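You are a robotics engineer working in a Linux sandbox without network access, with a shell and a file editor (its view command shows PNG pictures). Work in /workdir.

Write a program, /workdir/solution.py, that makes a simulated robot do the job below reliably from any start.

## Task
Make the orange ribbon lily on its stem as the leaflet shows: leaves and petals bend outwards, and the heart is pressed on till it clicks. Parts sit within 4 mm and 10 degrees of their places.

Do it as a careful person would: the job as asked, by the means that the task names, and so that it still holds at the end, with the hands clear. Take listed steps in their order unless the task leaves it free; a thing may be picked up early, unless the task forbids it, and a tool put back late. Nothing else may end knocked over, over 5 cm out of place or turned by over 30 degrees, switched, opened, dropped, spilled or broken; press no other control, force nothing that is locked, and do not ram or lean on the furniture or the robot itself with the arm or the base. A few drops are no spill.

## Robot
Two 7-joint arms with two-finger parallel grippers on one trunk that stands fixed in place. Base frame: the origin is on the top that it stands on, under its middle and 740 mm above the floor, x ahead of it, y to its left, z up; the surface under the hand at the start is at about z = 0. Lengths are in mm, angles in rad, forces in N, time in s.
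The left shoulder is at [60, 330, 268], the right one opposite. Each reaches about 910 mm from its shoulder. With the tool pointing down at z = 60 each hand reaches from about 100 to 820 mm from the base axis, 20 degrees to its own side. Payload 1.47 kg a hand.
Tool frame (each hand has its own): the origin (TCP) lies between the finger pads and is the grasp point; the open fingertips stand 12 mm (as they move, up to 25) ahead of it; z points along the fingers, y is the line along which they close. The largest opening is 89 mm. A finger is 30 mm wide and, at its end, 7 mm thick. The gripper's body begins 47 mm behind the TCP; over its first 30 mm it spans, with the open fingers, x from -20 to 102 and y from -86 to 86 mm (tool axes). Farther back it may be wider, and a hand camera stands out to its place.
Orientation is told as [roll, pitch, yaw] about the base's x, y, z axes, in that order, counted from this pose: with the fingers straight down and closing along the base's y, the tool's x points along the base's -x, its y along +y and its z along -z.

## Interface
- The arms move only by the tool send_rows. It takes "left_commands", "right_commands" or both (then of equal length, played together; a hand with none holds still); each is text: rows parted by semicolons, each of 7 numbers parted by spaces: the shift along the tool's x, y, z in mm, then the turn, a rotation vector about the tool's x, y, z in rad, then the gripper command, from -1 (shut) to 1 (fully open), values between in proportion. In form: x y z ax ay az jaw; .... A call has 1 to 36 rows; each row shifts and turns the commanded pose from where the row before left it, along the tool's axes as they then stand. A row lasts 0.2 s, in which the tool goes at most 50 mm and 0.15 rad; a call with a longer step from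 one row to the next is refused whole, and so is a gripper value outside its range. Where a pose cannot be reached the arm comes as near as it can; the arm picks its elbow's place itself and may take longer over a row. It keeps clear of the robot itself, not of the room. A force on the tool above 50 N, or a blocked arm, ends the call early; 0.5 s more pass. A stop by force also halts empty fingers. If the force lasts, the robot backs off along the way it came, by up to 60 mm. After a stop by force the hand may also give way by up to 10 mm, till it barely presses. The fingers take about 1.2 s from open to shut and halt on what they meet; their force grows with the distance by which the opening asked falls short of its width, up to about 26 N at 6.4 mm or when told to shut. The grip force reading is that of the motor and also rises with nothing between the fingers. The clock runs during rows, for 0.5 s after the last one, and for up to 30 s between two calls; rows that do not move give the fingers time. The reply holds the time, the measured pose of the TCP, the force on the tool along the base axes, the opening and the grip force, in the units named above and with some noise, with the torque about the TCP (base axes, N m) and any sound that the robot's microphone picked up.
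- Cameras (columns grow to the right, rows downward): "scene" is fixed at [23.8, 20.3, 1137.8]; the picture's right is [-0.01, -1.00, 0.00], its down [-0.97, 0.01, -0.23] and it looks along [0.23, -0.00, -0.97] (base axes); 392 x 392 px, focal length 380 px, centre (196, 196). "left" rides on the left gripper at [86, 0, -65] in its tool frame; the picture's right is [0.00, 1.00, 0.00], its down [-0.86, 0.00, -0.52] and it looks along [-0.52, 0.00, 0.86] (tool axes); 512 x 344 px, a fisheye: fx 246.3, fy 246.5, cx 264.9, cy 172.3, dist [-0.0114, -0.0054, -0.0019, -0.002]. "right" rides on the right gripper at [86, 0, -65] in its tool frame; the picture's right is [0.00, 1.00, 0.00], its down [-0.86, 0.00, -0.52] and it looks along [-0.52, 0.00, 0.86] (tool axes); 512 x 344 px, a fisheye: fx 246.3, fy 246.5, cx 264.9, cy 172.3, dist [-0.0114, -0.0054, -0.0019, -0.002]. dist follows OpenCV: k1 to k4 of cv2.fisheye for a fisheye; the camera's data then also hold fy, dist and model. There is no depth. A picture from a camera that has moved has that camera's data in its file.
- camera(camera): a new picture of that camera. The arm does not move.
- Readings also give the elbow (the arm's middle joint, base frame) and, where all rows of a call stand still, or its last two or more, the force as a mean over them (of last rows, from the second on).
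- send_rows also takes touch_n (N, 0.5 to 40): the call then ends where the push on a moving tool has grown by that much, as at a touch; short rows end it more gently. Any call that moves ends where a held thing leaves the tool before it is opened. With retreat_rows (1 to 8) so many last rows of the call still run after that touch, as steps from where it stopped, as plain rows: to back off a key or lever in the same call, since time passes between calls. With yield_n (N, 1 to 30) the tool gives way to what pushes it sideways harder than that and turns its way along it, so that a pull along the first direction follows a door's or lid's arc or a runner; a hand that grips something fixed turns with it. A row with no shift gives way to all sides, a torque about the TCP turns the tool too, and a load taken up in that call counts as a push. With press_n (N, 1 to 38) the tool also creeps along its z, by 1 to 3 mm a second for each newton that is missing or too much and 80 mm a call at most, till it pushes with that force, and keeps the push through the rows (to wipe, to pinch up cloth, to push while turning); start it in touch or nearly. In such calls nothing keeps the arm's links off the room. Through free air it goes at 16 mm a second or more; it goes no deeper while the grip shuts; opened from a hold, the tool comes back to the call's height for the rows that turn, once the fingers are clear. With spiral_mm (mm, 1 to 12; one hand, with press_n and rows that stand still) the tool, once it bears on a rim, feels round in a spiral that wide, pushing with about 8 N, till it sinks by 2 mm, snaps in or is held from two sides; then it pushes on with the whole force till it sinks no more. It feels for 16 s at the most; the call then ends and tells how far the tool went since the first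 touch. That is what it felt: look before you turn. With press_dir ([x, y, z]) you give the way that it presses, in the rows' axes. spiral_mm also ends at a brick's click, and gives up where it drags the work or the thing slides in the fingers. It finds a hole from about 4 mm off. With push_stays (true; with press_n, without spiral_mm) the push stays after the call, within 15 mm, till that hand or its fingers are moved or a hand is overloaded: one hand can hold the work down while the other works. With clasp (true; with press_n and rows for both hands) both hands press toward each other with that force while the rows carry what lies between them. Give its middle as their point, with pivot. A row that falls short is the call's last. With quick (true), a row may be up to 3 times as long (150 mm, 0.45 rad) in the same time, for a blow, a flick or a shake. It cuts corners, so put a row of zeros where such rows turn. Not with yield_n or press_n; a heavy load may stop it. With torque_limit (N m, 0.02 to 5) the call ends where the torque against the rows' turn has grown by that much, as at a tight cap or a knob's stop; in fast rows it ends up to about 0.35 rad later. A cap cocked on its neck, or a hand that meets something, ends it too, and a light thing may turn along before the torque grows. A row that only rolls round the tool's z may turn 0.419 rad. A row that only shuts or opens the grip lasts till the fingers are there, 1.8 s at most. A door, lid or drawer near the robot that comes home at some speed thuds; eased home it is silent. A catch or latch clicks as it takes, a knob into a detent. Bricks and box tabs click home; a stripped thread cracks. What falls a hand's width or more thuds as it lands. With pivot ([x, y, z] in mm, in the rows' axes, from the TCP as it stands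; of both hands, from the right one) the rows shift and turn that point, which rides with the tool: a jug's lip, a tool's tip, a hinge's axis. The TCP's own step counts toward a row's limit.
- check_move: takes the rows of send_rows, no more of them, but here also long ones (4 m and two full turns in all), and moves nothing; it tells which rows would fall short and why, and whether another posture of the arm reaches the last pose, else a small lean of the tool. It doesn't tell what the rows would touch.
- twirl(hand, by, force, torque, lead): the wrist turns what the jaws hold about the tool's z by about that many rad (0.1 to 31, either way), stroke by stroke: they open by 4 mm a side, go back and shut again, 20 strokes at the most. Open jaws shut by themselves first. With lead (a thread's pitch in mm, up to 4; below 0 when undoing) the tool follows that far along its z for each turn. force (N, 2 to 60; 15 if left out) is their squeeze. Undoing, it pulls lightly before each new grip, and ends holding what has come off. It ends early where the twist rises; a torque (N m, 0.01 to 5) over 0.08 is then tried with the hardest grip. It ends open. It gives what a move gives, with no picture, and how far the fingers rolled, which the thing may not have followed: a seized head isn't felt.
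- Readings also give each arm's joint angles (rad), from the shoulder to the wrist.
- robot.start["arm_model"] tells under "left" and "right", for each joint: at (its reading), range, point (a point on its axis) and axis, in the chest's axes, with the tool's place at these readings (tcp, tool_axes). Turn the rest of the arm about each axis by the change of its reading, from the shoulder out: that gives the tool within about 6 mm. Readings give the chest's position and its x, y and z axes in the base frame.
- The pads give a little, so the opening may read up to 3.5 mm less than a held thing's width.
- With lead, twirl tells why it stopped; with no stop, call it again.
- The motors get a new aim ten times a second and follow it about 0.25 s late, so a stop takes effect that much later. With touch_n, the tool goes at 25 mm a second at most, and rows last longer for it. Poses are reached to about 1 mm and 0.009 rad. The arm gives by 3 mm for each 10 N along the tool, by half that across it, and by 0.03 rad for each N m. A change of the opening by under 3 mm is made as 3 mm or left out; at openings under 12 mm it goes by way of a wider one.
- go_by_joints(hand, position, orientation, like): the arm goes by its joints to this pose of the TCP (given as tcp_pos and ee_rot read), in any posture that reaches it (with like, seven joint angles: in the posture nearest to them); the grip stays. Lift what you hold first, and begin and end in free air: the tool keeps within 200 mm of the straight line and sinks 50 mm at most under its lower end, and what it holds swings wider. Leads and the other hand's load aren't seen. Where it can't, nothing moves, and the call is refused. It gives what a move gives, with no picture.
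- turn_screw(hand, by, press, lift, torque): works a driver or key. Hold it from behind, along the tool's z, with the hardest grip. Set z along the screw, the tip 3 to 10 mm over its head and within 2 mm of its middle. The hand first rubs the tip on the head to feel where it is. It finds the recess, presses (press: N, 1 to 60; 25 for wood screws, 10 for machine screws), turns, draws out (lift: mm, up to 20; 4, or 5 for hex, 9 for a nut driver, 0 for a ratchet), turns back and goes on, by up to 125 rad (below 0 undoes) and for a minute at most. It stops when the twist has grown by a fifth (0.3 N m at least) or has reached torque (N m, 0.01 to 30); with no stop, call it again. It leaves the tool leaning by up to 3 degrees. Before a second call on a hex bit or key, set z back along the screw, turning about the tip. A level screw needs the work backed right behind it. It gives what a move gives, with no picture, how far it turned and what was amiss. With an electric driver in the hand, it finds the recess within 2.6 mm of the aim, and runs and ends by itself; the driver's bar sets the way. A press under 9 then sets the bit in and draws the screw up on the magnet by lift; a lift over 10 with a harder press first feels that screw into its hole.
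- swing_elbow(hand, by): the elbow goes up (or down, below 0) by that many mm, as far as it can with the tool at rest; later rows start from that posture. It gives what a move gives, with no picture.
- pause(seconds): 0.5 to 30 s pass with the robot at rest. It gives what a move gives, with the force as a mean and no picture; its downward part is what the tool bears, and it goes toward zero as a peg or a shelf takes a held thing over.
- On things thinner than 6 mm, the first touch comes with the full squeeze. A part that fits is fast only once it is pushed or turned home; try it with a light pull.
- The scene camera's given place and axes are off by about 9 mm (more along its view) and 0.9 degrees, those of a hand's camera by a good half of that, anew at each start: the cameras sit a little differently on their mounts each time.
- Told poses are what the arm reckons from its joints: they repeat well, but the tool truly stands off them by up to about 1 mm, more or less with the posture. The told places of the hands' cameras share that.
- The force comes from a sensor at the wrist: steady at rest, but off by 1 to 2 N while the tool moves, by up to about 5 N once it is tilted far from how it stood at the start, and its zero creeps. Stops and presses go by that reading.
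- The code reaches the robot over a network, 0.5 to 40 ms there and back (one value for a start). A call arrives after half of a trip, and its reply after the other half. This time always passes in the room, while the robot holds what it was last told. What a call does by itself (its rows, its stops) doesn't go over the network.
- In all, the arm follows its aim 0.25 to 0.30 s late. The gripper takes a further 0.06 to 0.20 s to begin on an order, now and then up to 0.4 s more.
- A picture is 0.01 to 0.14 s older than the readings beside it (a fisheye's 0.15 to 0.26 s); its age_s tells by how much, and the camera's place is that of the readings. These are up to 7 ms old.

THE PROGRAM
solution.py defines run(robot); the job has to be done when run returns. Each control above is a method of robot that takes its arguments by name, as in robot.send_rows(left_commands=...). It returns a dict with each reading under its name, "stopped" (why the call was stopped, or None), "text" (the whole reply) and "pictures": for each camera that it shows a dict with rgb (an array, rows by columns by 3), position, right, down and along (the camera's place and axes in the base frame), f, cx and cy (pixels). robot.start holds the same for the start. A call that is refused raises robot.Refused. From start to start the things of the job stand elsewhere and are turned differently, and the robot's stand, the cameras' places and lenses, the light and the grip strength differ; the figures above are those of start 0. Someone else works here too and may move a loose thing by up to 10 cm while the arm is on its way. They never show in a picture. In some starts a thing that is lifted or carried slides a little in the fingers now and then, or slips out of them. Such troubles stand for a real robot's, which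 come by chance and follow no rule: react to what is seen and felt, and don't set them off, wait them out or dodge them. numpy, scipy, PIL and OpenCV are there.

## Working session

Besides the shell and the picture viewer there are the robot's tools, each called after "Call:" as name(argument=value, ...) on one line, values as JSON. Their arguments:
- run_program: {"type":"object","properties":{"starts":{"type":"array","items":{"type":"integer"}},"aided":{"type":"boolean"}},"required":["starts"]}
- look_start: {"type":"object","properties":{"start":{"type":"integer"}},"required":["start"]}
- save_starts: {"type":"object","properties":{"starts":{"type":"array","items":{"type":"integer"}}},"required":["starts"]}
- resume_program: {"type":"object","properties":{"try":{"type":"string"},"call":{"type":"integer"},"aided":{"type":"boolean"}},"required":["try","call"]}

Start 0 reads:
time_s: 0.0
left_tcp_pos: [366.7, 137.4, 361.1]
left_ee_rot: [-0.002, 0.0, 0.002]
left_force: [0.0, 0.0, 0.0]
left_moment: [0.0, 0.0, 0.0]
left_opening: 88.9
left_gripper_force: 0.1
left_joint angles: [1.065, -0.424, -0.389, 2.037, -0.157, 1.503, -2.423]
left_elbow: [40.0, 407.0, 554.9]
right_tcp_pos: [428.3, -173.5, 267.7]
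right_ee_rot: [0.002, 0.0, 0.003]
right_force: [0.0, 0.0, 0.0]
right_moment: [0.0, 0.0, 0.0]
right_opening: 88.9
right_gripper_force: 0.1
right_joint angles: [1.438, -0.44, -0.89, 2.18, -0.353, 1.267, -2.438]
right_elbow: [87.9, -430.0, 547.2]
chest position: [-0.2, 0.1, 268.2]
chest axes: [[1.0, 0.0004, 0.0], [-0.0004, 1.0, 0.0], [0.0, 0.0, 1.0]]
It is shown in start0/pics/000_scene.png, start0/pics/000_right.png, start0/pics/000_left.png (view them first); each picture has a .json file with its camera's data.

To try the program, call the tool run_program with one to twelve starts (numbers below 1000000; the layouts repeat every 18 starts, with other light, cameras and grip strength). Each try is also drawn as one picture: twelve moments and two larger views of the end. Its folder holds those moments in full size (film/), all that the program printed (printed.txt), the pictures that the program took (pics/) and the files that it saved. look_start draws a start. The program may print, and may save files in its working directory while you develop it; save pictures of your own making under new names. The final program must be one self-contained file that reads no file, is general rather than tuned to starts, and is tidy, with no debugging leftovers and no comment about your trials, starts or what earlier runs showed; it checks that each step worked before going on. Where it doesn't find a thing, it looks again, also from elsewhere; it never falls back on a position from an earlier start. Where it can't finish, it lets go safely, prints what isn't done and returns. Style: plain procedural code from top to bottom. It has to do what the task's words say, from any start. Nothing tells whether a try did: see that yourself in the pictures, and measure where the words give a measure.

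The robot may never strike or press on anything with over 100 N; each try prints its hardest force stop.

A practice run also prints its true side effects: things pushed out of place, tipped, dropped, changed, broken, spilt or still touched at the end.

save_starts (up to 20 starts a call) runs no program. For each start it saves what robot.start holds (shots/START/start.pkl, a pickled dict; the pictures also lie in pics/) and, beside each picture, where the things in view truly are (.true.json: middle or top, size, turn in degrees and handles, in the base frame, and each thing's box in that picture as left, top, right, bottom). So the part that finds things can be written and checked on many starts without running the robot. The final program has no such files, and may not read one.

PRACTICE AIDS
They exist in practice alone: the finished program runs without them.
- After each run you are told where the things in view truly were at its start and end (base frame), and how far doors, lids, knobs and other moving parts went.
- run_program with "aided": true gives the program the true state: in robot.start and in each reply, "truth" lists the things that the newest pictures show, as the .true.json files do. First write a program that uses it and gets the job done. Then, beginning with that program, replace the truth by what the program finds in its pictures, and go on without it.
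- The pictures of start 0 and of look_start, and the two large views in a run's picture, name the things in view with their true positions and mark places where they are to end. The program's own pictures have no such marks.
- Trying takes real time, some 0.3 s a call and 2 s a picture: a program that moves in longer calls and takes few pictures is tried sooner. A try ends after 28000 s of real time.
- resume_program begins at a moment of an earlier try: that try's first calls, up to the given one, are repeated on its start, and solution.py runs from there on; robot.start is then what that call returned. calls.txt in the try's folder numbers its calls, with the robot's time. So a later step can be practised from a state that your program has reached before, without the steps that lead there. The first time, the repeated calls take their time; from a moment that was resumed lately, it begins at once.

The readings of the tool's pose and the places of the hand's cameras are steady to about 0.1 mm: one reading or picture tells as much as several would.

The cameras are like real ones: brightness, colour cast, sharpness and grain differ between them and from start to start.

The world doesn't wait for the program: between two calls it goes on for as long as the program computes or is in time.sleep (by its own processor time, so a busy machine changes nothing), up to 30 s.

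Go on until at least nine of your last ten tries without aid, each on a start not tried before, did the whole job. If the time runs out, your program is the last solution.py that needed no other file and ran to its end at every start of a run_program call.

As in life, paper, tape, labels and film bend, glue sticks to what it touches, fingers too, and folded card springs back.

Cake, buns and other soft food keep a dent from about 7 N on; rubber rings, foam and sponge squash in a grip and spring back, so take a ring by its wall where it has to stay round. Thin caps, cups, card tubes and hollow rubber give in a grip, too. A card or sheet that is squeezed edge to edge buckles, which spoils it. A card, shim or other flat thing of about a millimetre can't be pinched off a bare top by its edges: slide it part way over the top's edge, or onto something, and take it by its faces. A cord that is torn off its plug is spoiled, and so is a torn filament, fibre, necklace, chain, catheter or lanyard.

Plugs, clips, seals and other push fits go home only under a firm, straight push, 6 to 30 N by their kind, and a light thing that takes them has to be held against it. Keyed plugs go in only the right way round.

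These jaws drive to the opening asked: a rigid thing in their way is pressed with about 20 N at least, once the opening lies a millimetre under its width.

```bash
cd /workdir; ls -laR . | head -50; cat start0/pics/*.json; nproc; free -g; python3 -V
```

```text
.:
total 16
drwxr-xr-x  4 agent agent 4096 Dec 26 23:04 .
drwxr-xr-x 22 root  root  4096 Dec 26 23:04 ..
drwxr-xr-x  2 agent agent 4096 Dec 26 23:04 pics
drwxr-xr-x  3 agent agent 4096 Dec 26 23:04 start0

./pics:
total 8
drwxr-xr-x 2 agent agent 4096 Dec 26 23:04 .
drwxr-xr-x 4 agent agent 4096 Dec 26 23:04 ..

./start0:
total 12
drwxr-xr-x 3 agent agent 4096 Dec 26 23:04 .
drwxr-xr-x 4 agent agent 4096 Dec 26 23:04 ..
drwxr-xr-x 2 agent agent 4096 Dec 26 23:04 pics

./start0/pics:
total 768
drwxr-xr-x 2 agent agent   4096 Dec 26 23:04 .
drwxr-xr-x 3 agent agent   4096 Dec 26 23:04 ..
-rw-r--r-- 1 agent agent    272 Jan  1  1970 000_left.json
-rw-r--r-- 1 agent agent 273635 Jan  1  1970 000_left.png
-rw-r--r-- 1 agent agent    269 Jan  1  1970 000_right.json
-rw-r--r-- 1 agent agent 242105 Jan  1  1970 000_right.png
-rw-r--r-- 1 agent agent    192 Jan  1  1970 000_scene.json
-rw-r--r-- 1 agent agent 242705 Jan  1  1970 000_scene.png
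{"position": [280.6, 137.4, 424.3], "right": [-0.0009, 1.0, -0.0016], "down": [0.8556, 0.0016, 0.5176], "along": [0.5176, -0.0009, -0.8556], "f": 246.3, "cx": 264.9, "cy": 172.3, "fy": 246.5, "dist": [-0.0114, -0.0054, -0.0019, -0.002], "model": "fisheye", "age_s": 0.187}{"position": [341.3, -173.7, 333.4], "right": [-0.0028, 1.0, 0.0014], "down": [0.8554, 0.0015, 0.518], "along": [0.518, 0.0026, -0.8554], "f": 246.3, "cx": 264.9, "cy": 172.3, "fy": 246.5, "dist": [-0.0114, -0.0054, -0.0019, -0.002], "model": "fisheye", "age_s": 0.172}{"position": [23.8, 20.3, 1137.8], "right": [-0.0064, -1.0, 0.0], "down": [-0.9727, 0.0062, -0.2321], "along": [0.2321, -0.0015, -0.9727], "f": 380.0, "cx": 196.0, "cy": 196.0, "age_s": 0.016}2
               total        used        free      shared  buff/cache   available
Mem:               3           0           3           0           0           3
Swap:              0           0           0
Python 3.13.15
```

View /workdir/start0/pics/000_scene.png

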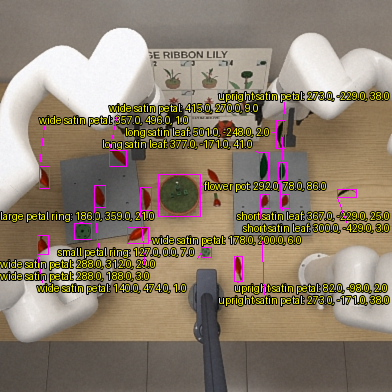

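View /workdir/start0/pics/000_right.png

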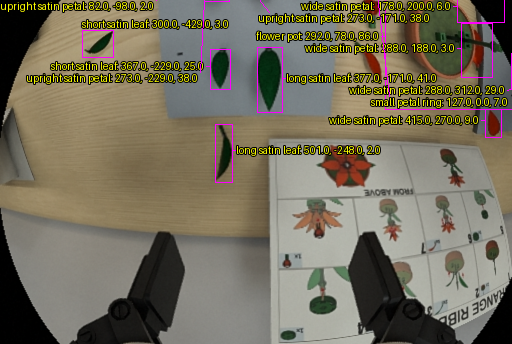

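View /workdir/start0/pics/000_left.png

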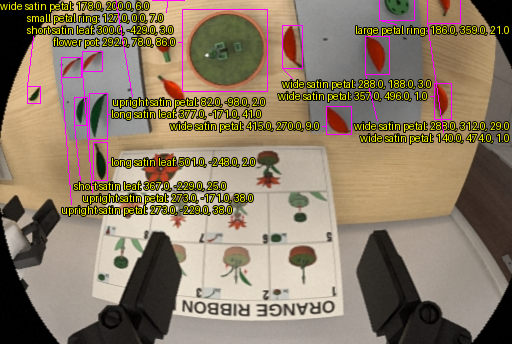

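Call:
save_starts(starts=[0,1,2,3,4,5,6,7,8,9,10,11,12,13,14,15,16,17])

```text
shots/0: start.pkl, pics/000_scene.true.json, pics/000_right.true.json, pics/000_left.true.json
shots/1: start.pkl, pics/000_scene.true.json, pics/000_right.true.json, pics/000_left.true.json
shots/2: start.pkl, pics/000_scene.true.json, pics/000_right.true.json, pics/000_left.true.json
shots/3: start.pkl, pics/000_scene.true.json, pics/000_right.true.json, pics/000_left.true.json
shots/4: start.pkl, pics/000_scene.true.json, pics/000_right.true.json, pics/000_left.true.json
shots/5: start.pkl, pics/000_scene.true.json, pics/000_right.true.json, pics/000_left.true.json
shots/6: start.pkl, pics/000_scene.true.json, pics/000_right.true.json, pics/000_left.true.json
shots/7: start.pkl, pics/000_scene.true.json, pics/000_right.true.json, pics/000_left.true.json
shots/8: start.pkl, pics/000_scene.true.json, pics/000_right.true.json, pics/000_left.true.json
shots/9: start.pkl, pics/000_scene.true.json, pics/000_right.true.json, pics/000_left.true.json
shots/10: start.pkl, pics/000_scene.true.json, pics/000_right.true.json, pics/000_left.true.json
shots/11: start.pkl, pics/000_scene.true.json, pics/000_right.true.json, pics/000_left.true.json
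shots/12: start.pkl, pics/000_scene.true.json, pics/000_right.true.json, pics/000_left.true.json
shots/13: start.pkl, pics/000_scene.true.json, pics/000_right.true.json, pics/000_left.true.json
shots/14: start.pkl, pics/000_scene.true.json, pics/000_right.true.json, pics/000_left.true.json
shots/15: start.pkl, pics/000_scene.true.json, pics/000_right.true.json, pics/000_left.true.json
shots/16: start.pkl, pics/000_scene.true.json, pics/000_right.true.json, pics/000_left.true.json
shots/17: start.pkl, pics/000_scene.true.json, pics/000_right.true.json, pics/000_left.true.json
```

Call:
look_start(start=1)

```text
time_s: 0.0
left_tcp_pos: [379.7, 95.0, 316.8]
left_ee_rot: [0.0, 0.0, 0.0]
left_force: [0.0, 0.0, 0.0]
left_moment: [0.0, 0.0, 0.0]
left_opening: 88.8
left_gripper_force: 0.1
left_joint angles: [0.852, -0.284, -0.188, 2.073, -0.054, 1.349, -2.459]
left_elbow: [46.0, 361.2, 564.0]
right_tcp_pos: [392.8, -245.4, 302.0]
right_ee_rot: [0.002, -0.003, 0.0]
right_force: [0.0, 0.0, 0.0]
right_moment: [0.0, 0.0, 0.0]
right_opening: 88.8
right_gripper_force: 0.0
right_joint angles: [1.304, -0.726, -0.77, 2.243, -0.483, 1.475, -2.414]
right_elbow: [52.0, -499.9, 511.9]
chest position: [0.1, 0.1, 267.9]
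chest axes: [[1.0, 0.0004, 0.0], [-0.0004, 1.0, 0.0], [0.0, 0.0, 1.0]]
pictures: runs/002_start1/pics/000_scene.png, runs/002_start1/pics/000_right.png, runs/002_start1/pics/000_left.png
```

```bash
cd /workdir; ls -R shots/0 runs; cat shots/0/pics/000_scene.true.json; echo; python3 -c "
import pickle
d=pickle.load(open('shots/0/start.pkl','rb'))
for k,v in d.items():
    if k=='pictures':
        for c,p in v.items(): print(c,{a:(b if a!='rgb' else b.shape) for a,b in p.items()})
    else: print(k,v)
"; pip list 2>/dev/null
```

```text
runs:
002_start1

runs/002_start1:
pics

runs/002_start1/pics:
000_left.json
000_left.png
000_right.json
000_right.png
000_scene.json
000_scene.png

shots/0:
pics
start.pkl

shots/0/pics:
000_left.json
000_left.png
000_left.true.json
000_right.json
000_right.png
000_right.true.json
000_scene.json
000_scene.png
000_scene.true.json
{"time_s": 0.0, "things": [{"name": "flower pot", "centre": [292.0, 78.0, 86.0], "size": [122.0, 122.0, 171.0], "yaw": -78.0, "tilt": 0, "foot_top_z": [0.0, 171.0], "box": [158, 174, 200, 216]}, {"name": "long satin leaf", "centre": [501.0, -248.0, 2.0], "size": [64.0, 27.0, 78.0], "yaw": -56.0, "tilt": 70, "foot_top_z": [-36.0, 41.0], "box": [276, 120, 285, 148]}, {"name": "long satin leaf", "centre": [377.0, -171.0, 41.0], "size": [64.0, 27.0, 78.0], "yaw": 0.0, "tilt": 4, "foot_top_z": [0.0, 82.0], "box": [259, 152, 268, 180]}, {"name": "short satin leaf", "centre": [367.0, -229.0, 25.0], "size": [46.0, 22.0, 45.0], "yaw": 0.0, "tilt": 3, "foot_top_z": [2.0, 49.0], "box": [278, 162, 286, 180]}, {"name": "short satin leaf", "centre": [300.0, -429.0, 3.0], "size": [46.0, 22.0, 45.0], "yaw": 147.0, "tilt": 67, "foot_top_z": [-25.0, 30.0], "box": [337, 189, 356, 197]}, {"name": "large petal ring", "centre": [186.0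, 359.0, 21.0], "size": [46.0, 46.0, 13.0], "yaw": 92.0, "tilt": 0, "foot_top_z": [14.0, 27.0], "box": [74, 223, 91, 239]}, {"name": "wide satin petal", "centre": [357.0, 496.0, 1.0], "size": [56.0, 31.0, 54.0], "yaw": -154.0, "tilt": 44, "foot_top_z": [-38.0, 40.0], "box": [39, 166, 49, 188]}, {"name": "wide satin petal", "centre": [288.0, 312.0, 29.0], "size": [56.0, 31.0, 54.0], "yaw": 9.0, "tilt": 3, "foot_top_z": [1.0, 58.0], "box": [94, 185, 105, 207]}, {"name": "wide satin petal", "centre": [415.0, 270.0, 9.0], "size": [56.0, 31.0, 54.0], "yaw": -157.0, "tilt": 43, "foot_top_z": [-32.0, 49.0], "box": [109, 150, 126, 166]}, {"name": "wide satin petal", "centre": [178.0, 200.0, 6.0], "size": [56.0, 31.0, 54.0], "yaw": -54.0, "tilt": 37, "foot_top_z": [-32.0, 45.0], "box": [127, 227, 148, 243]}, {"name": "wide satin petal", "centre": [288.0, 188.0, 3.0], "size": [56.0, 31.0, 54.0], "yaw": 157.0, "tilt": 62, "foot_top_z": [-35.0, 40.0], "box": [140, 187, 151, 210]}, {"name": "wide satin petal", "centre": [140.0, 474.0, 1.0], "size": [56.0, 31.0, 54.0], "yaw": -160.0, "tilt": 44, "foot_top_z": [-38.0, 40.0], "box": [37, 235, 48, 254]}, {"name": "small petal ring", "centre": [127.0, 0.0, 7.0], "size": [29.0, 29.0, 13.0], "yaw": 14.0, "tilt": 0, "foot_top_z": [0.0, 13.0], "box": [201, 247, 211, 257]}, {"name": "upright satin petal", "centre": [82.0, -98.0, 2.0], "size": [26.0, 25.0, 69.0], "yaw": -52.0, "tilt": 76, "foot_top_z": [-23.0, 28.0], "box": [234, 256, 242, 281]}, {"name": "upright satin petal", "centre": [273.0, -171.0, 38.0], "size": [26.0, 25.0, 69.0], "yaw": 0.0, "tilt": 3, "foot_top_z": [3.0, 73.0], "box": [260, 194, 269, 208]}, {"name": "upright satin petal", "centre": [273.0, -229.0, 38.0], "size": [26.0, 25.0, 69.0], "yaw": 0.0, "tilt": 3, "foot_top_z":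 [3.0, 73.0], "box": [280, 194, 289, 208]}]}
stopped None
text time_s: 0.0
left_tcp_pos: [366.7, 137.4, 361.1]
left_ee_rot: [-0.002, 0.0, 0.002]
left_force: [0.0, 0.0, 0.0]
left_moment: [0.0, 0.0, 0.0]
left_opening: 88.9
left_gripper_force: 0.1
left_joint angles: [1.065, -0.424, -0.389, 2.037, -0.157, 1.503, -2.423]
left_elbow: [40.0, 407.0, 554.9]
right_tcp_pos: [428.3, -173.5, 267.7]
right_ee_rot: [0.002, 0.0, 0.003]
right_force: [0.0, 0.0, 0.0]
right_moment: [0.0, 0.0, 0.0]
right_opening: 88.9
right_gripper_force: 0.1
right_joint angles: [1.438, -0.44, -0.89, 2.18, -0.353, 1.267, -2.438]
right_elbow: [87.9, -430.0, 547.2]
chest position: [-0.2, 0.1, 268.2]
chest axes: [[1.0, 0.0004, 0.0], [-0.0004, 1.0, 0.0], [0.0, 0.0, 1.0]]
time_s 0.0
left_tcp_pos [366.7, 137.4, 361.1]
left_ee_rot [-0.002, 0.0, 0.002]
left_force [0.0, 0.0, 0.0]
left_moment [0.0, 0.0, 0.0]
left_opening 88.9
left_gripper_force 0.1
left_joint angles [1.065, -0.424, -0.389, 2.037, -0.157, 1.503, -2.423]
left_elbow [40.0, 407.0, 554.9]
right_tcp_pos [428.3, -173.5, 267.7]
right_ee_rot [0.002, 0.0, 0.003]
right_force [0.0, 0.0, 0.0]
right_moment [0.0, 0.0, 0.0]
right_opening 88.9
right_gripper_force 0.1
right_joint angles [1.438, -0.44, -0.89, 2.18, -0.353, 1.267, -2.438]
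right_elbow [87.9, -430.0, 547.2]
chest position [-0.2, 0.1, 268.2]
chest axes [[1.0, 0.0004, 0.0], [-0.0004, 1.0, 0.0], [0.0, 0.0, 1.0]]
scene {'position': array([  23.8,   20.3, 1137.8]), 'right': array([-0.0064, -1.    ,  0.    ]), 'down': array([-0.9727,  0.0062, -0.2321]), 'along': array([ 0.2321, -0.0015, -0.9727]), 'f': 380.0, 'cx': 196.0, 'cy': 196.0, 'age_s': 0.016, 'rgb': (392, 392, 3)}
right {'position': array([ 341.3, -173.7,  333.4]), 'right': array([-0.0028,  1.    ,  0.0014]), 'down': array([0.8554, 0.0015, 0.518 ]), 'along': array([ 0.518 ,  0.0026, -0.8554]), 'f': 246.3, 'cx': 264.9, 'cy': 172.3, 'fy': 246.5, 'dist': array([-0.0114, -0.0054, -0.0019, -0.002 ]), 'model': 'fisheye', 'age_s': 0.172, 'rgb': (344, 512, 3)}
left {'position': array([280.6, 137.4, 424.3]), 'right': array([-9.0e-04,  1.0e+00, -1.6e-03]), 'down': array([0.8556, 0.0016, 0.5176]), 'along': array([ 0.5176, -0.0009, -0.8556]), 'f': 246.3, 'cx': 264.9, 'cy': 172.3, 'fy': 246.5, 'dist': array([-0.0114, -0.0054, -0.0019, -0.002 ]), 'model': 'fisheye', 'age_s': 0.187, 'rgb': (344, 512, 3)}
arm_model {'left': {'at': [1.06413, -0.42481, -0.38868, 2.03662, -0.15638, 1.50186, -2.42269], 'range': [[-3.05433, 3.05433], [-2.02458, 2.05949], [-3.05433, 3.05433], [-0.05236, 3.15905], [-3.05433, 3.05433], [-1.65806, 3.10669], [-3.05433, 3.05433]], 'point': [[60.0, 330.0, 0.0], [60.0, 330.0, 0.0], [1.4, 435.6, 267.0], [40.3, 406.6, 287.0], [309.6, 187.5, 339.9], [309.6, 187.5, 339.9], [366.8, 137.4, 242.9]], 'axis': [[0.0, 0.0, -1.0], [0.8744, 0.4852, 0.0], [0.2, -0.3604, -0.9111], [0.6416, 0.7509, -0.1562], [-0.7514, 0.6563, 0.0685], [0.6578, 0.7532, -0.0009], [0.0003, 0.0009, 1.0]], 'slides': [False, False, False, False, False, False, False], 'tcp': [366.7, 137.2, 93.1], 'tool_axes': [[-1.0, -0.0011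, 0.0003], [-0.0011, 1.0, -0.0009], [-0.0003, -0.0009, -1.0]]}, 'right': {'at': [1.43728, -0.44017, -0.88977, 2.18044, -0.35221, 1.26659, -2.43822], 'range': [[-3.05433, 3.05433], [-2.02458, 2.05949], [-3.05433, 3.05433], [-0.05236, 3.15905], [-3.05433, 3.05433], [-1.65806, 3.10669], [-3.05433, 3.05433]], 'point': [[60.0, -330.0, 0.0], [60.0, -330.0, 0.0], [43.4, -453.8, 265.1], [87.8, -429.5, 279.2], [370.3, -223.6, 246.5], [370.3, -223.6, 246.5], [428.1, -174.0, 149.6]], 'axis': [[0.0, 0.0, 1.0], [-0.9911, 0.133, 0.0], [-0.0567, -0.4224, 0.9047], [-0.5305, 0.7803, 0.3311], [0.7259, 0.6199, -0.298], [-0.649, 0.7608, 0.0018], [0.0, 0.0024, -1.0]], 'slides': [False, False, False, False, False, False, False], 'tcp': [428.1, -173.7, -0.2], 'tool_axes': [[-1.0, -0.003, 0.0], [-0.003, 1.0, 0.0024], [0.0, 0.0024, -1.0]]}}
```

```bash
cd /workdir; mkdir -p v; python3 -c "
import cv2
for n in ['scene','left','right']:
    im=cv2.imread(f'shots/0/pics/000_{n}.png')
    cv2.imwrite(f'v/s0_{n}.png',cv2.resize(im,None,fx=3,fy=3,interpolation=cv2.INTER_CUBIC))
import numpy as np
ims=[cv2.imread(f'shots/{i}/pics/000_scene.png')[40:330] for i in range(18)]
for k in range(2):
    g=np.vstack([np.hstack(ims[k*9+r*3:k*9+r*3+3]) for r in range(3)])
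    cv2.imwrite(f'v/all{k}.png',cv2.resize(g,None,fx=1.5,fy=1.5,interpolation=cv2.INTER_CUBIC))
"
```

```text
(no output)
```

View /workdir/v/s0_scene.png

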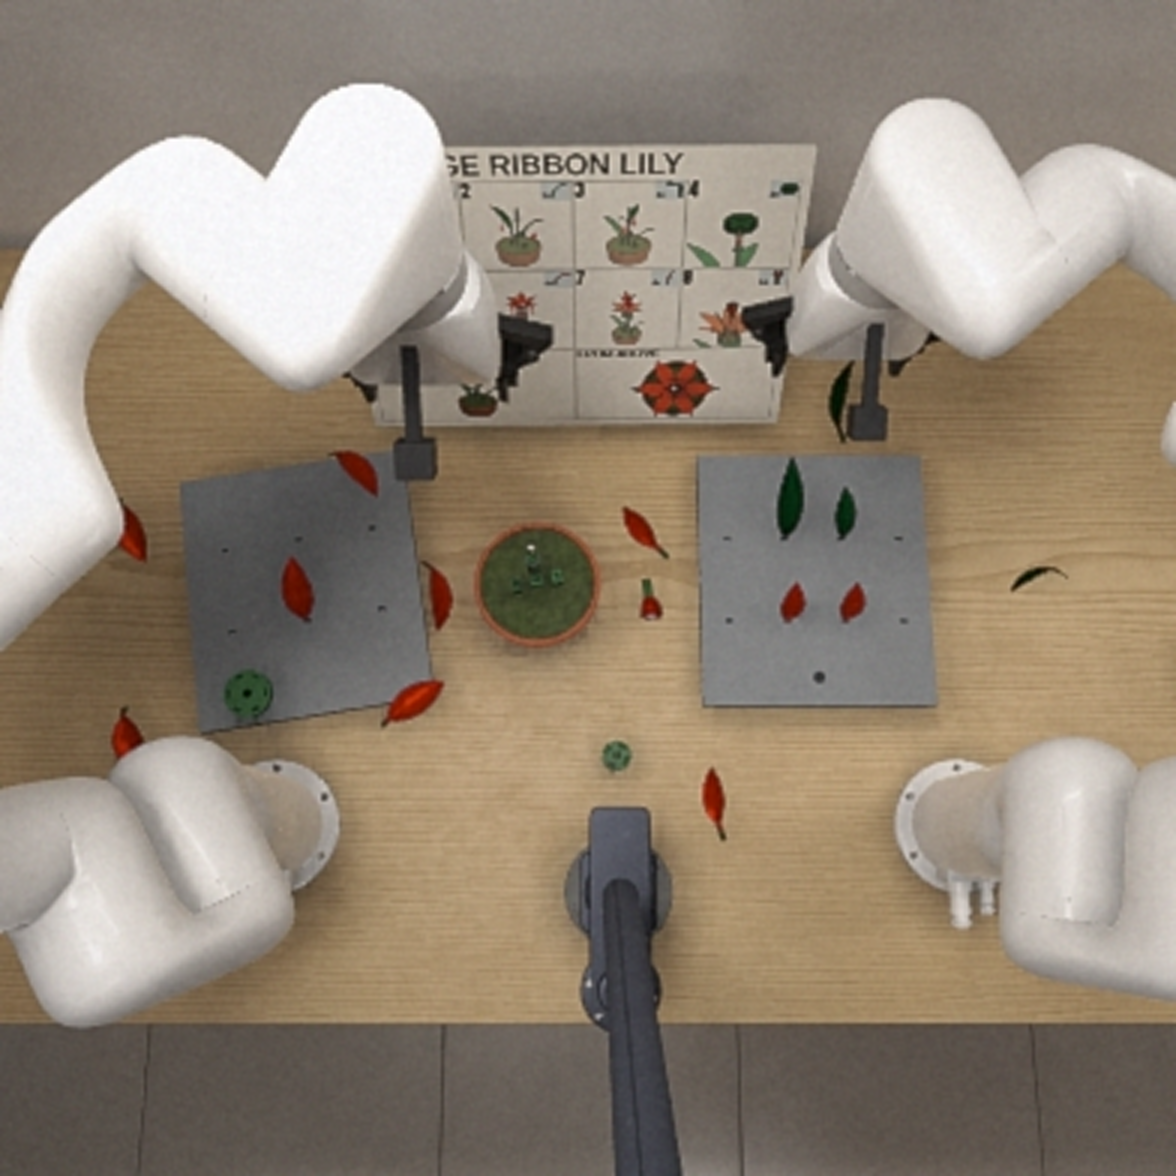

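View /workdir/v/s0_left.png

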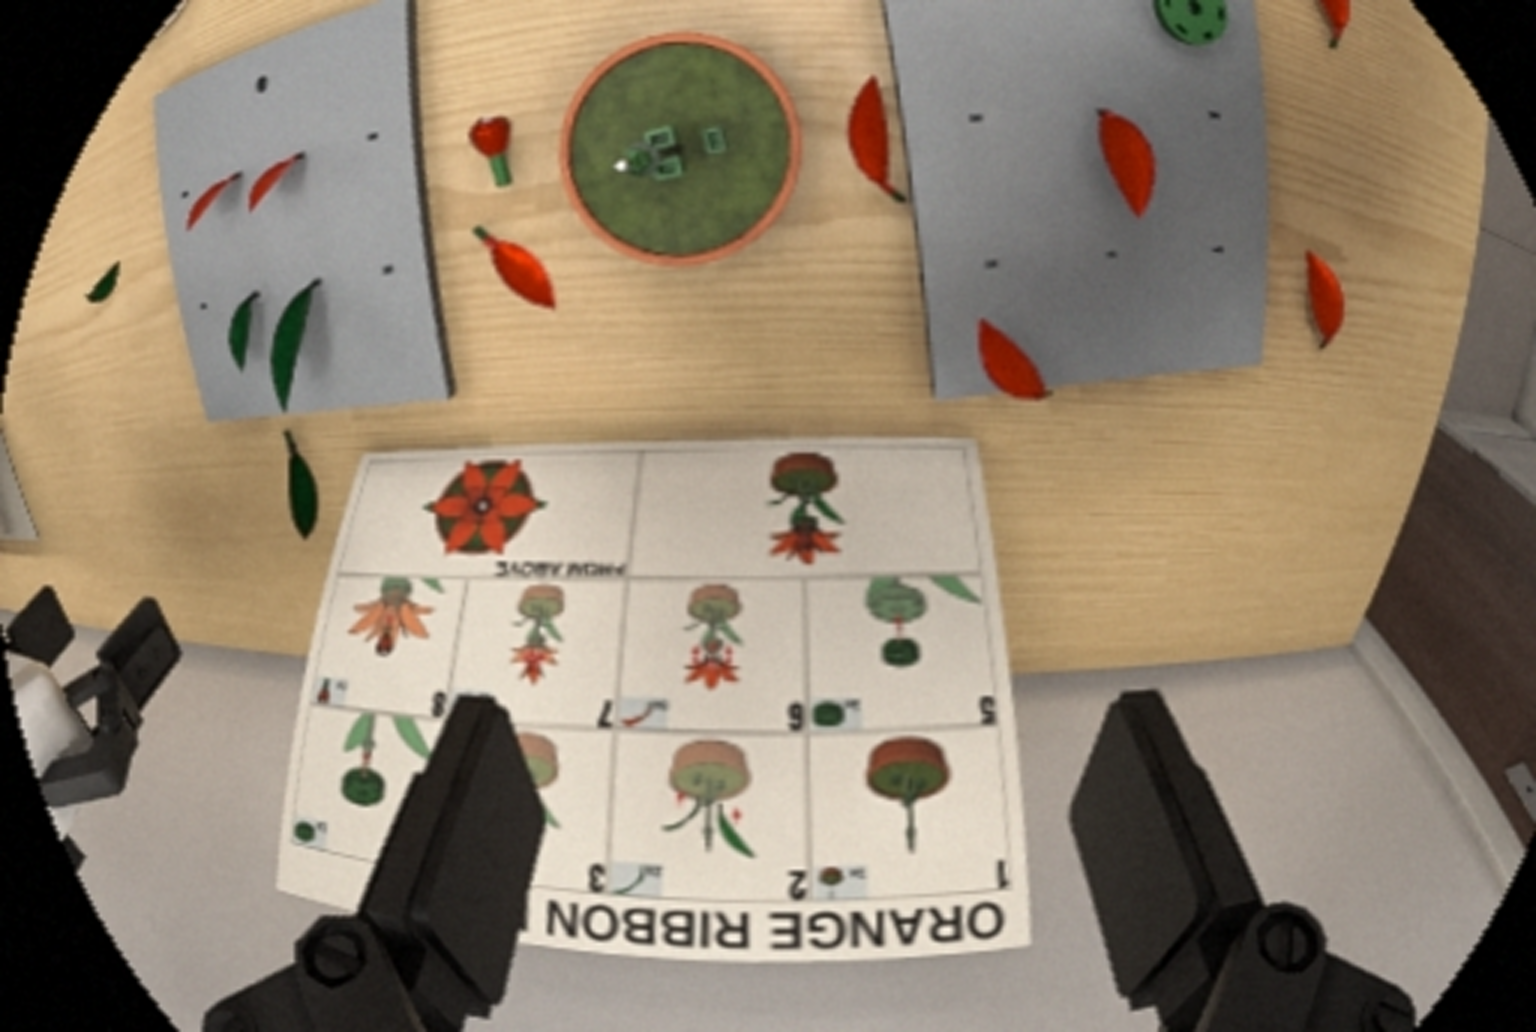

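View /workdir/v/all0.png

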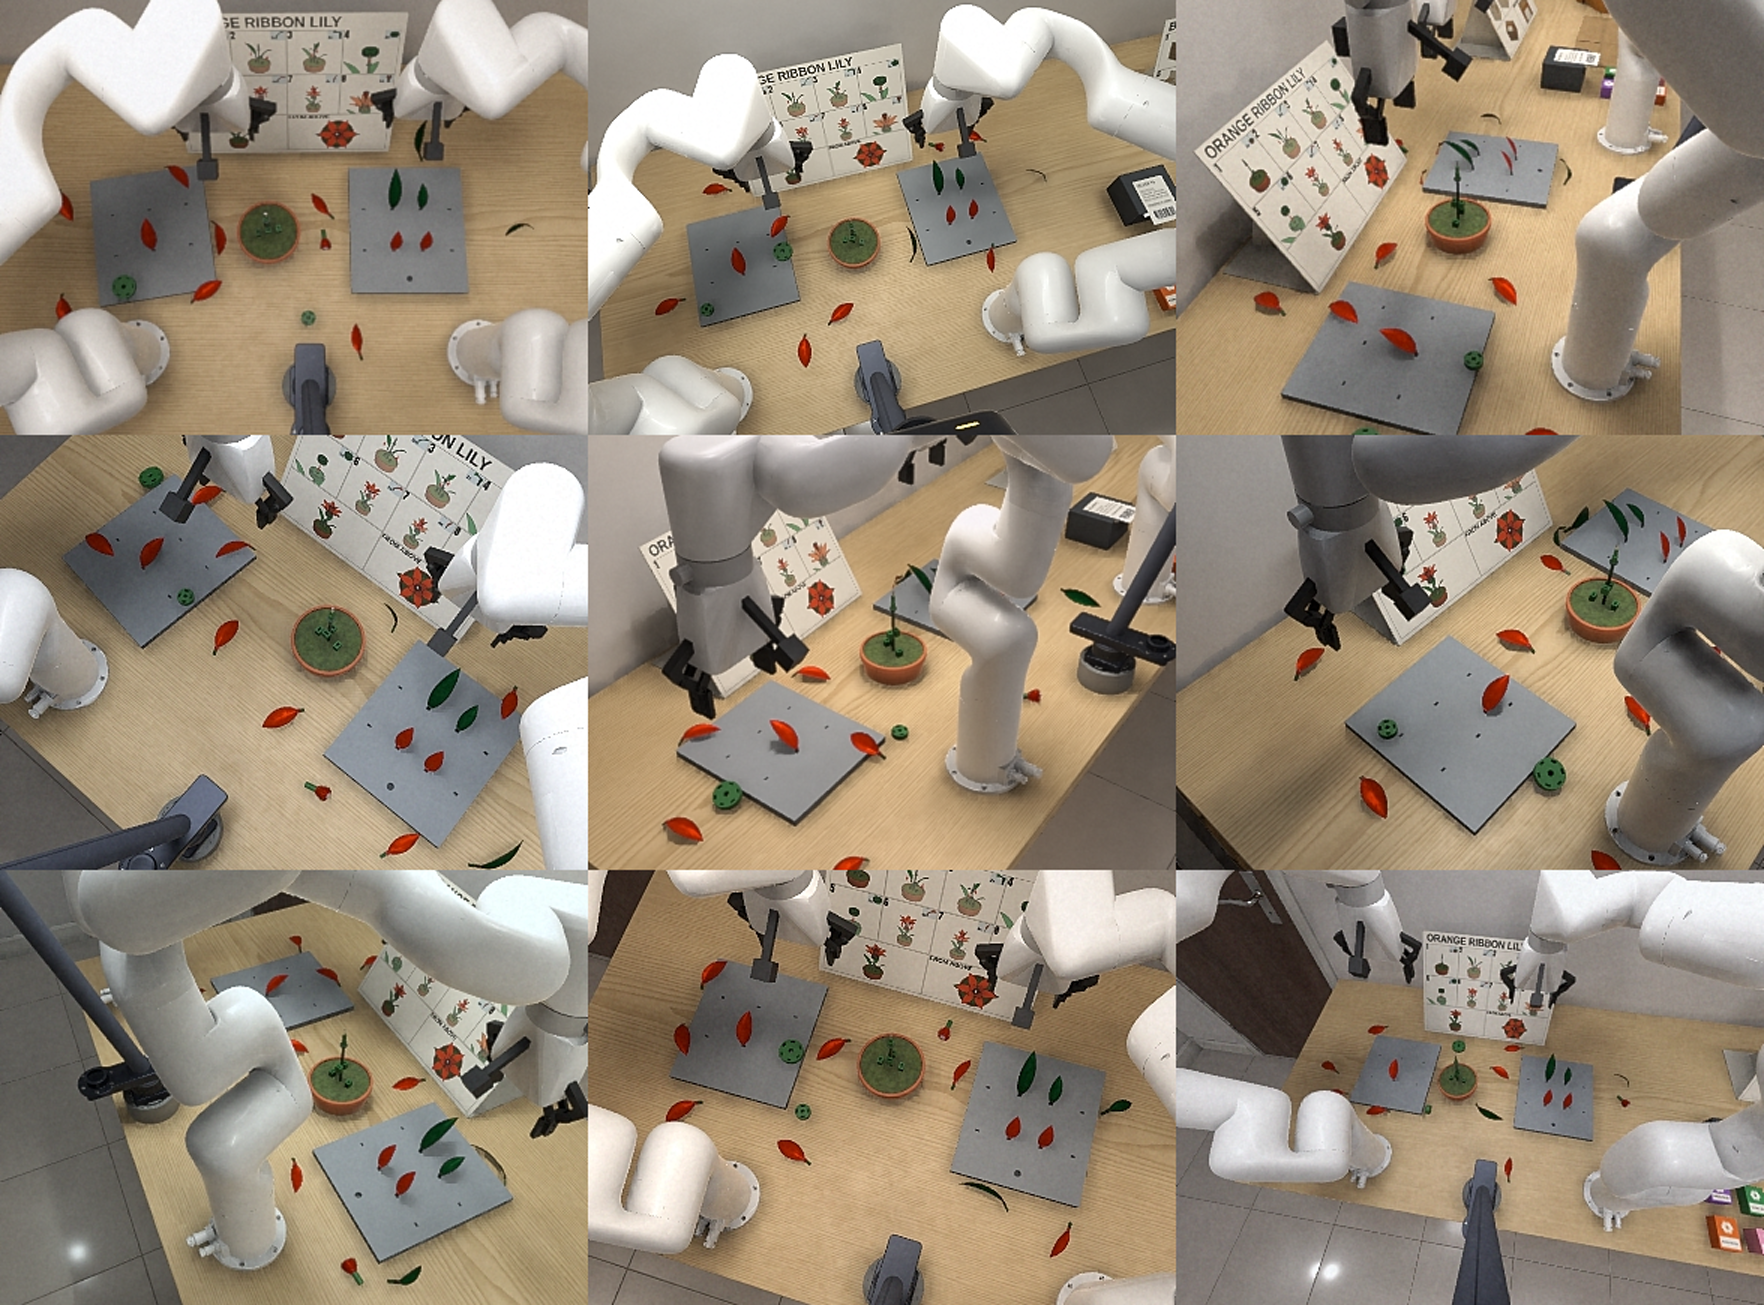

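```bash
cd /workdir; cat > truth.py <<'E'
import json,sys
def things(i):
    out={}
    for c in ['scene','left','right']:
        for t in json.load(open(f'/workdir/shots/{i}/pics/000_{c}.true.json'))['things']:
            out[(t['name'],tuple(t['centre']))]=t
    return [out[k] for k in sorted(out)]
if __name__=='__main__':
    for i in sys.argv[1:]:
        print('start',i)
        for t in things(i):
            print('  ',{k:v for k,v in t.items() if k not in('box','size')} if len(t)>7 else (t['name'],t['centre'],t['yaw'],t['tilt'],t['foot_top_z']))
E
python3 truth.py 0 1 2 3 4 5 | tr -d "'" | sed 's/\.0//g'; python3 - <<'E'
from truth import *
s={}
for i in range(18):
    for t in things(i): s.setdefault((t['name'],tuple(t['size'])),[]).append(i)
for k,v in s.items(): print(k,len(v))
E
```

```text
start 0
   (flower pot, [292, 78, 86], -78, 0, [0, 171])
   (large petal ring, [186, 359, 21], 92, 0, [14, 27])
   (long satin leaf, [377, -171, 41], 0, 4, [0, 82])
   (long satin leaf, [501, -248, 2], -56, 70, [-36, 41])
   (short satin leaf, [300, -429, 3], 147, 67, [-25, 30])
   (short satin leaf, [367, -229, 25], 0, 3, [2, 49])
   (small petal ring, [127, 0, 7], 14, 0, [0, 13])
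   (upright satin petal, [82, -98, 2], -52, 76, [-23, 28])
   (upright satin petal, [273, -229, 38], 0, 3, [3, 73])
   (upright satin petal, [273, -171, 38], 0, 3, [3, 73])
   (wide satin petal, [140, 474, 1], -160, 44, [-38, 40])
   (wide satin petal, [178, 200, 6], -54, 37, [-32, 45])
   (wide satin petal, [288, 188, 3], 157, 62, [-35, 40])
   (wide satin petal, [288, 312, 29], 9, 3, [1, 58])
   (wide satin petal, [357, 496, 1], -154, 44, [-38, 40])
   (wide satin petal, [415, 270, 9], -157, 43, [-32, 49])
start 1
   (flower pot, [319, -30, 86], 66, 0, [0, 171])
   (large petal ring, [348, 138, 21], -47, 0, [14, 27])
   (long satin leaf, [294, -159, 2], 37, 70, [-36, 41])
   (long satin leaf, [427, -271, 41], 0, 4, [0, 82])
   (short satin leaf, [382, -530, 3], 85, 69, [-23, 29])
   (short satin leaf, [417, -329, 25], 0, 4, [1, 49])
   (small petal ring, [257, 332, 21], -180, 0, [14, 27])
   (upright satin petal, [200, -342, 9], -121, 90, [-9, 27])
   (upright satin petal, [323, -329, 38], 0, 3, [3, 73])
   (upright satin petal, [323, -271, 38], 0, 3, [3, 73])
   (wide satin petal, [111, 138, 1], 170, 44, [-38, 40])
   (wide satin petal, [169, 42, 1], -64, 44, [-38, 40])
   (wide satin petal, [293, 419, 1], 104, 44, [-38, 40])
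   (wide satin petal, [347, 240, 30], 0, 3, [1, 58])
   (wide satin petal, [419, 132, 8], 135, 33, [-30, 46])
   (wide satin petal, [562, 270, 1], 78, 44, [-38, 40])
start 2
   (flower pot, [341, 96, 86], -89, 0, [0, 171])
   (large petal ring, [339, 542, 7], 48, 0, [0, 13])
   (long satin leaf, [182, -164, 2], -29, 70, [-36, 41])
   (long satin leaf, [400, -102, 41], 3, 4, [0, 82])
   (short satin leaf, [388, -335, 3], 22, 67, [-25, 30])
   (short satin leaf, [392, -161, 25], 3, 3, [2, 49])
   (small petal ring, [232, 382, 21], -84, 0, [14, 27])
   (upright satin petal, [295, -108, 38], 3, 3, [3, 73])
   (upright satin petal, [298, -166, 38], 3, 3, [3, 73])
   (upright satin petal, [464, -173, 9], 165, 76, [-13, 32])
   (wide satin petal, [118, 477, 1], -148, 44, [-38, 40])
   (wide satin petal, [226, 217, 1], 141, 44, [-38, 40])
   (wide satin petal, [347, 390, 30], 0, 3, [1, 58])
   (wide satin petal, [453, 188, 1], -99, 44, [-38, 40])
   (wide satin petal, [465, 343, 8], 156, 33, [-30, 46])
   (wide satin petal, [596, 353, 1], -18, 44, [-38, 40])
start 3
   (flower pot, [376, 28, 86], -93, 0, [0, 171])
   (large petal ring, [424, 488, 14], 133, 19, [-3, 30])
   (long satin leaf, [280, -390, 2], 19, 70, [-36, 41])
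   (long satin leaf, [427, -171, 41], 0, 4, [0, 82])
   (short satin leaf, [417, -229, 25], 0, 4, [1, 49])
   (short satin leaf, [487, -16, 3], 97, 69, [-23, 29])
   (small petal ring, [285, 271, 21], 166, 0, [14, 27])
   (upright satin petal, [191, -268, 8], -22, 112, [-16, 33])
   (upright satin petal, [323, -229, 38], 0, 3, [3, 73])
   (upright satin petal, [323, -171, 38], 0, 3, [3, 73])
   (wide satin petal, [232, 5, 1], 152, 44, [-38, 40])
   (wide satin petal, [262, 464, 8], -88, 33, [-30, 46])
   (wide satin petal, [278, 175, 1], 8, 44, [-38, 40])
   (wide satin petal, [307, 367, 29], -8, 4, [1, 58])
   (wide satin petal, [408, 266, 9], 170, 41, [-32, 50])
   (wide satin petal, [462, 380, 8], 162, 33, [-30, 46])
start 4
   (flower pot, [335, 201, 86], 160, 0, [0, 171])
   (large petal ring, [343, 627, 13], -73, 19, [-2, 29])
   (long satin leaf, [154, -222, 2], -140, 70, [-36, 41])
   (long satin leaf, [427, -21, 41], 0, 4, [0, 82])
   (short satin leaf, [417, -79, 25], 0, 4, [1, 49])
   (short satin leaf, [505, -74, 3], -44, 69, [-23, 29])
   (small petal ring, [215, 348, 7], -171, 0, [0, 13])
   (upright satin petal, [323, -79, 38], 0, 3, [3, 73])
   (upright satin petal, [323, -21, 38], 0, 3, [3, 73])
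   (upright satin petal, [498, -41, 9], 178, 75, [-14, 32])
   (wide satin petal, [106, 626, 1], 78, 44, [-38, 40])
   (wide satin petal, [237, 408, 9], -25, 43, [-32, 49])
   (wide satin petal, [347, 490, 29], 0, 4, [1, 58])
   (wide satin petal, [354, 713, 1], -170, 44, [-38, 40])
   (wide satin petal, [439, 317, 1], -151, 44, [-38, 40])
   (wide satin petal, [481, 556, 8], -125, 33, [-30, 46])
start 5
   (flower pot, [324, 68, 86], 10, 0, [0, 171])
   (large petal ring, [203, 371, 14], 176, 19, [0, 28])
   (long satin leaf, [427, -121, 41], 0, 4, [0, 82])
   (long satin leaf, [512, -124, 2], -36, 70, [-36, 41])
   (short satin leaf, [417, -179, 25], 0, 4, [1, 49])
   (short satin leaf, [499, -61, 4], 158, 71, [-20, 28])
   (small petal ring, [423, 474, 21], -81, 0, [14, 27])
   (upright satin petal, [143, 12, 2], 15, 76, [-23, 28])
   (upright satin petal, [323, -179, 38], 0, 3, [3, 73])
   (upright satin petal, [323, -121, 38], 0, 3, [3, 73])
   (wide satin petal, [61, 431, 1], -23, 44, [-38, 40])
   (wide satin petal, [168, 194, 1], -30, 44, [-38, 40])
   (wide satin petal, [339, 326, 30], -90, 0, [3, 57])
   (wide satin petal, [368, 557, 1], 165, 44, [-38, 40])
   (wide satin petal, [398, 208, 1], 9, 44, [-38, 40])
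   (wide satin petal, [618, 465, 1], -77, 44, [-38, 40])
('flower pot', (122.0, 122.0, 171.0)) 18
('large petal ring', (46.0, 46.0, 13.0)) 18
('long satin leaf', (64.0, 27.0, 78.0)) 36
('short satin leaf', (46.0, 22.0, 45.0)) 36
('small petal ring', (29.0, 29.0, 13.0)) 18
('upright satin petal', (26.0, 25.0, 69.0)) 54
('wide satin petal', (56.0, 31.0, 54.0)) 108
```

View /workdir/v/all1.png

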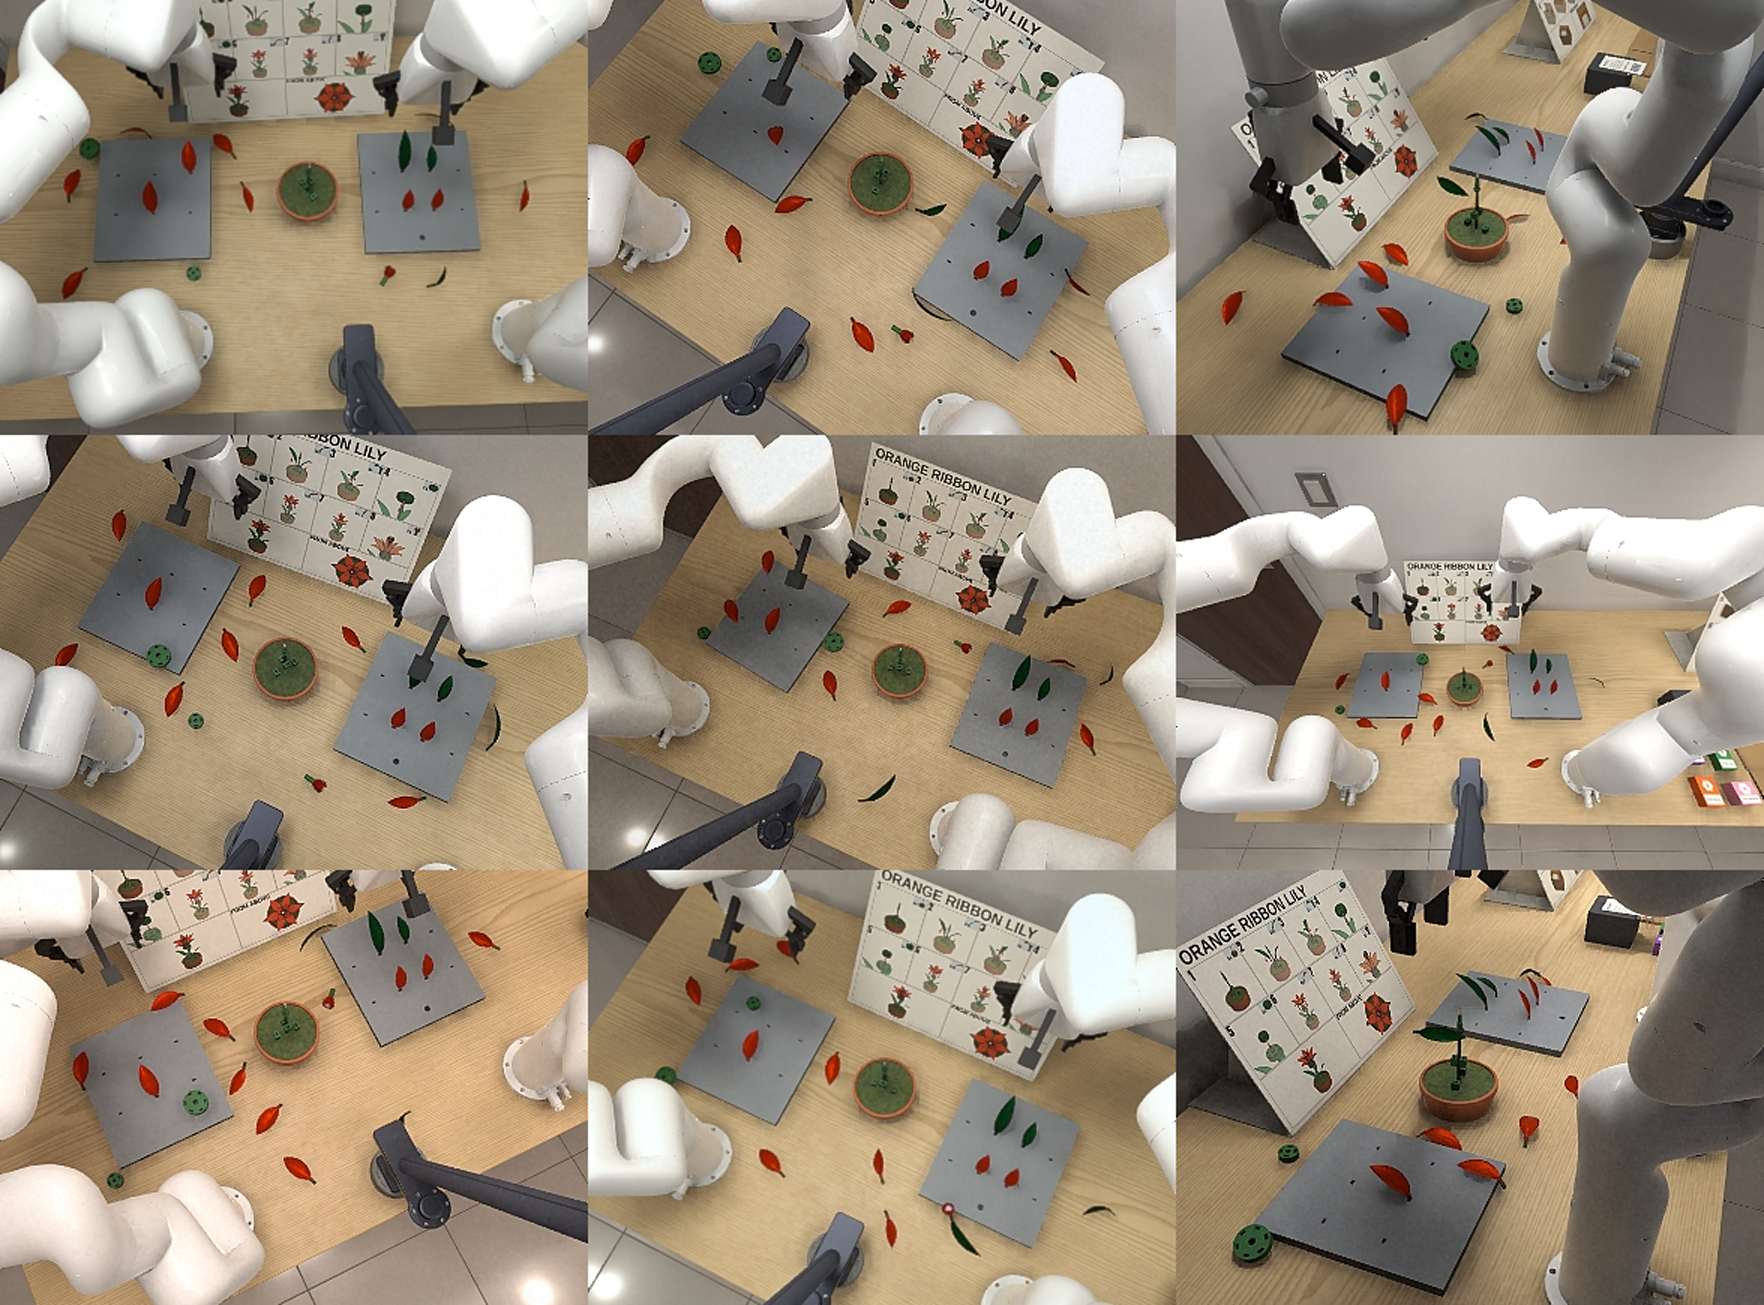

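```bash
cd /workdir; cat > xlib.py <<'E'
import numpy as np, cv2, pickle
from scipy.spatial.transform import Rotation as Rot
R0=np.diag([-1.,1.,-1.])
S={}
def rv(v): return Rot.from_rotvec(np.array(v,float)).as_matrix()
def rpy(r,p,y): return Rot.from_euler('xyz',[r,p,y]).as_matrix()@R0
def init(robot):
    S['robot']=robot; S['last']=robot.start; S['jaw']={h:robot.start[h+'_opening']/44.5-1 for h in('left','right')}; S['log']=[]
    for h in S['jaw']: S['jaw'][h]=min(1,S['jaw'][h])
def pose(h):
    r=S['last']; return np.array(r[h+'_tcp_pos'],float), rpy(*r[h+'_ee_rot'])
def rows_to(p0,Ra,p1,Rb,jaw,step=45,astep=.14):
    w=Rot.from_matrix(Ra.T@Rb).as_rotvec()
    n=int(max(1,np.ceil(np.linalg.norm(p1-p0)/step),np.ceil(np.linalg.norm(w)/astep)))
    out=[];R=Ra
    for i in range(n):
        out.append([*(R.T@(p1-p0)/n),*(w/n),jaw]); R=R@rv(w/n)
    return out
def txt(rows): return '; '.join(' '.join(f'{v:.5f}' for v in r) for r in rows)
def send(h,rows,**kw):
    for i in range(0,len(rows),36):
        r=S['robot'].send_rows(**{h+'_commands':txt(rows[i:i+36])},**kw); S['last']=r
        if r['stopped']: print('STOPPED',r['stopped']); break
    return r
def move(h,p,R=None,jaw=None,step=45,**kw):
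    p0,Ra=pose(h)
    if R is None:R=Ra
    if jaw is not None:S['jaw'][h]=jaw
    r=send(h,rows_to(p0,Ra,np.array(p,float),R,S['jaw'][h],step),**kw)
    q,Rq=pose(h)
    print('move',h,np.round(p,1),'err',np.round(q-p,1),np.round(Rot.from_matrix(Rq@R.T).as_rotvec(),3),'F',r[h+'_force'],'open',r[h+'_opening'],'t',r['time_s'])
    return r
CP=np.array([86.,0,-65]); CA=np.array([-.518,0,.8554])
def look_pose(target,dist,az,el):
    """camera looks at target along azimuth az, el below horizontal"""
    R=rpy(0,0,az); pitch=-(np.radians(58.8)-el)
    R=rv([0,0,az])@rv([0,pitch,0])@R0
    cam=np.array(target,float)-dist*(R@CA)
    return cam-R@CP,R
def snap(h,tag):
    r=S['robot'].camera(camera=h); p=r['pictures'][h]
    S['log'].append((tag,h,p,{k:v for k,v in r.items() if k!='pictures'}))
    pickle.dump(S['log'],open('log.pkl','wb'))
    return p
E
cat > x1.py <<'E'
def run(robot):
    init(robot)
    r=move('right',[330,-330,330])
    print(r['text']); print(r.keys(), r['pictures'].keys())
    # leaflet
    for t in ([585,150,150],[585,30,150],[585,-90,150],[540,130,70],[540,-50,70]):
        p,R=look_pose(t,190,0,np.radians(45)); move('left',p,R); snap('left','leaflet')
    move('left',[330,150,330],rpy(0,0,0))
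    for az,el,d,z in((0,80,260,100),(0,55,200,120),(-1.2,45,200,110),(-1.2,30,190,110)):
        p,R=look_pose([292,78,z],d,az,np.radians(el)); move('left',p,R); r=snap('left','pot')
    print(S['log'][-1][3]['text'])
    move('left',[330,250,330],rpy(0,0,0))
    for t in ([186,359,21],[288,312,29],[178,200,6],[288,188,3],[415,270,9]):
        for el in (85,58):
            p,R=look_pose(t,165,-1.2 if t[0]<200 else 0.0,np.radians(el)); 
            if t[1]==188 : p,R=look_pose(t,175,-1.5,np.radians(el))
            move('left',p,R); snap('left','part')
        move('left',[p[0],p[1],260])
    move('left',[330,330,330],rpy(0,0,0))
    for t in ([290,-40,10],[350,-30,10],[127,0,7],[273,-200,38],[372,-200,40],[300,-429,3],[501,-248,2]):
        for az,el in ((1.5,80),(1.5,58)):
            p,R=look_pose(t,165 if t[2]<30 else 185,az,np.radians(el))
            move('right',p,R); snap('right','part')
        move('right',[p[0],p[1],260])
E
cat xlib.py x1.py > solution.py
```

```text
(no output)
```

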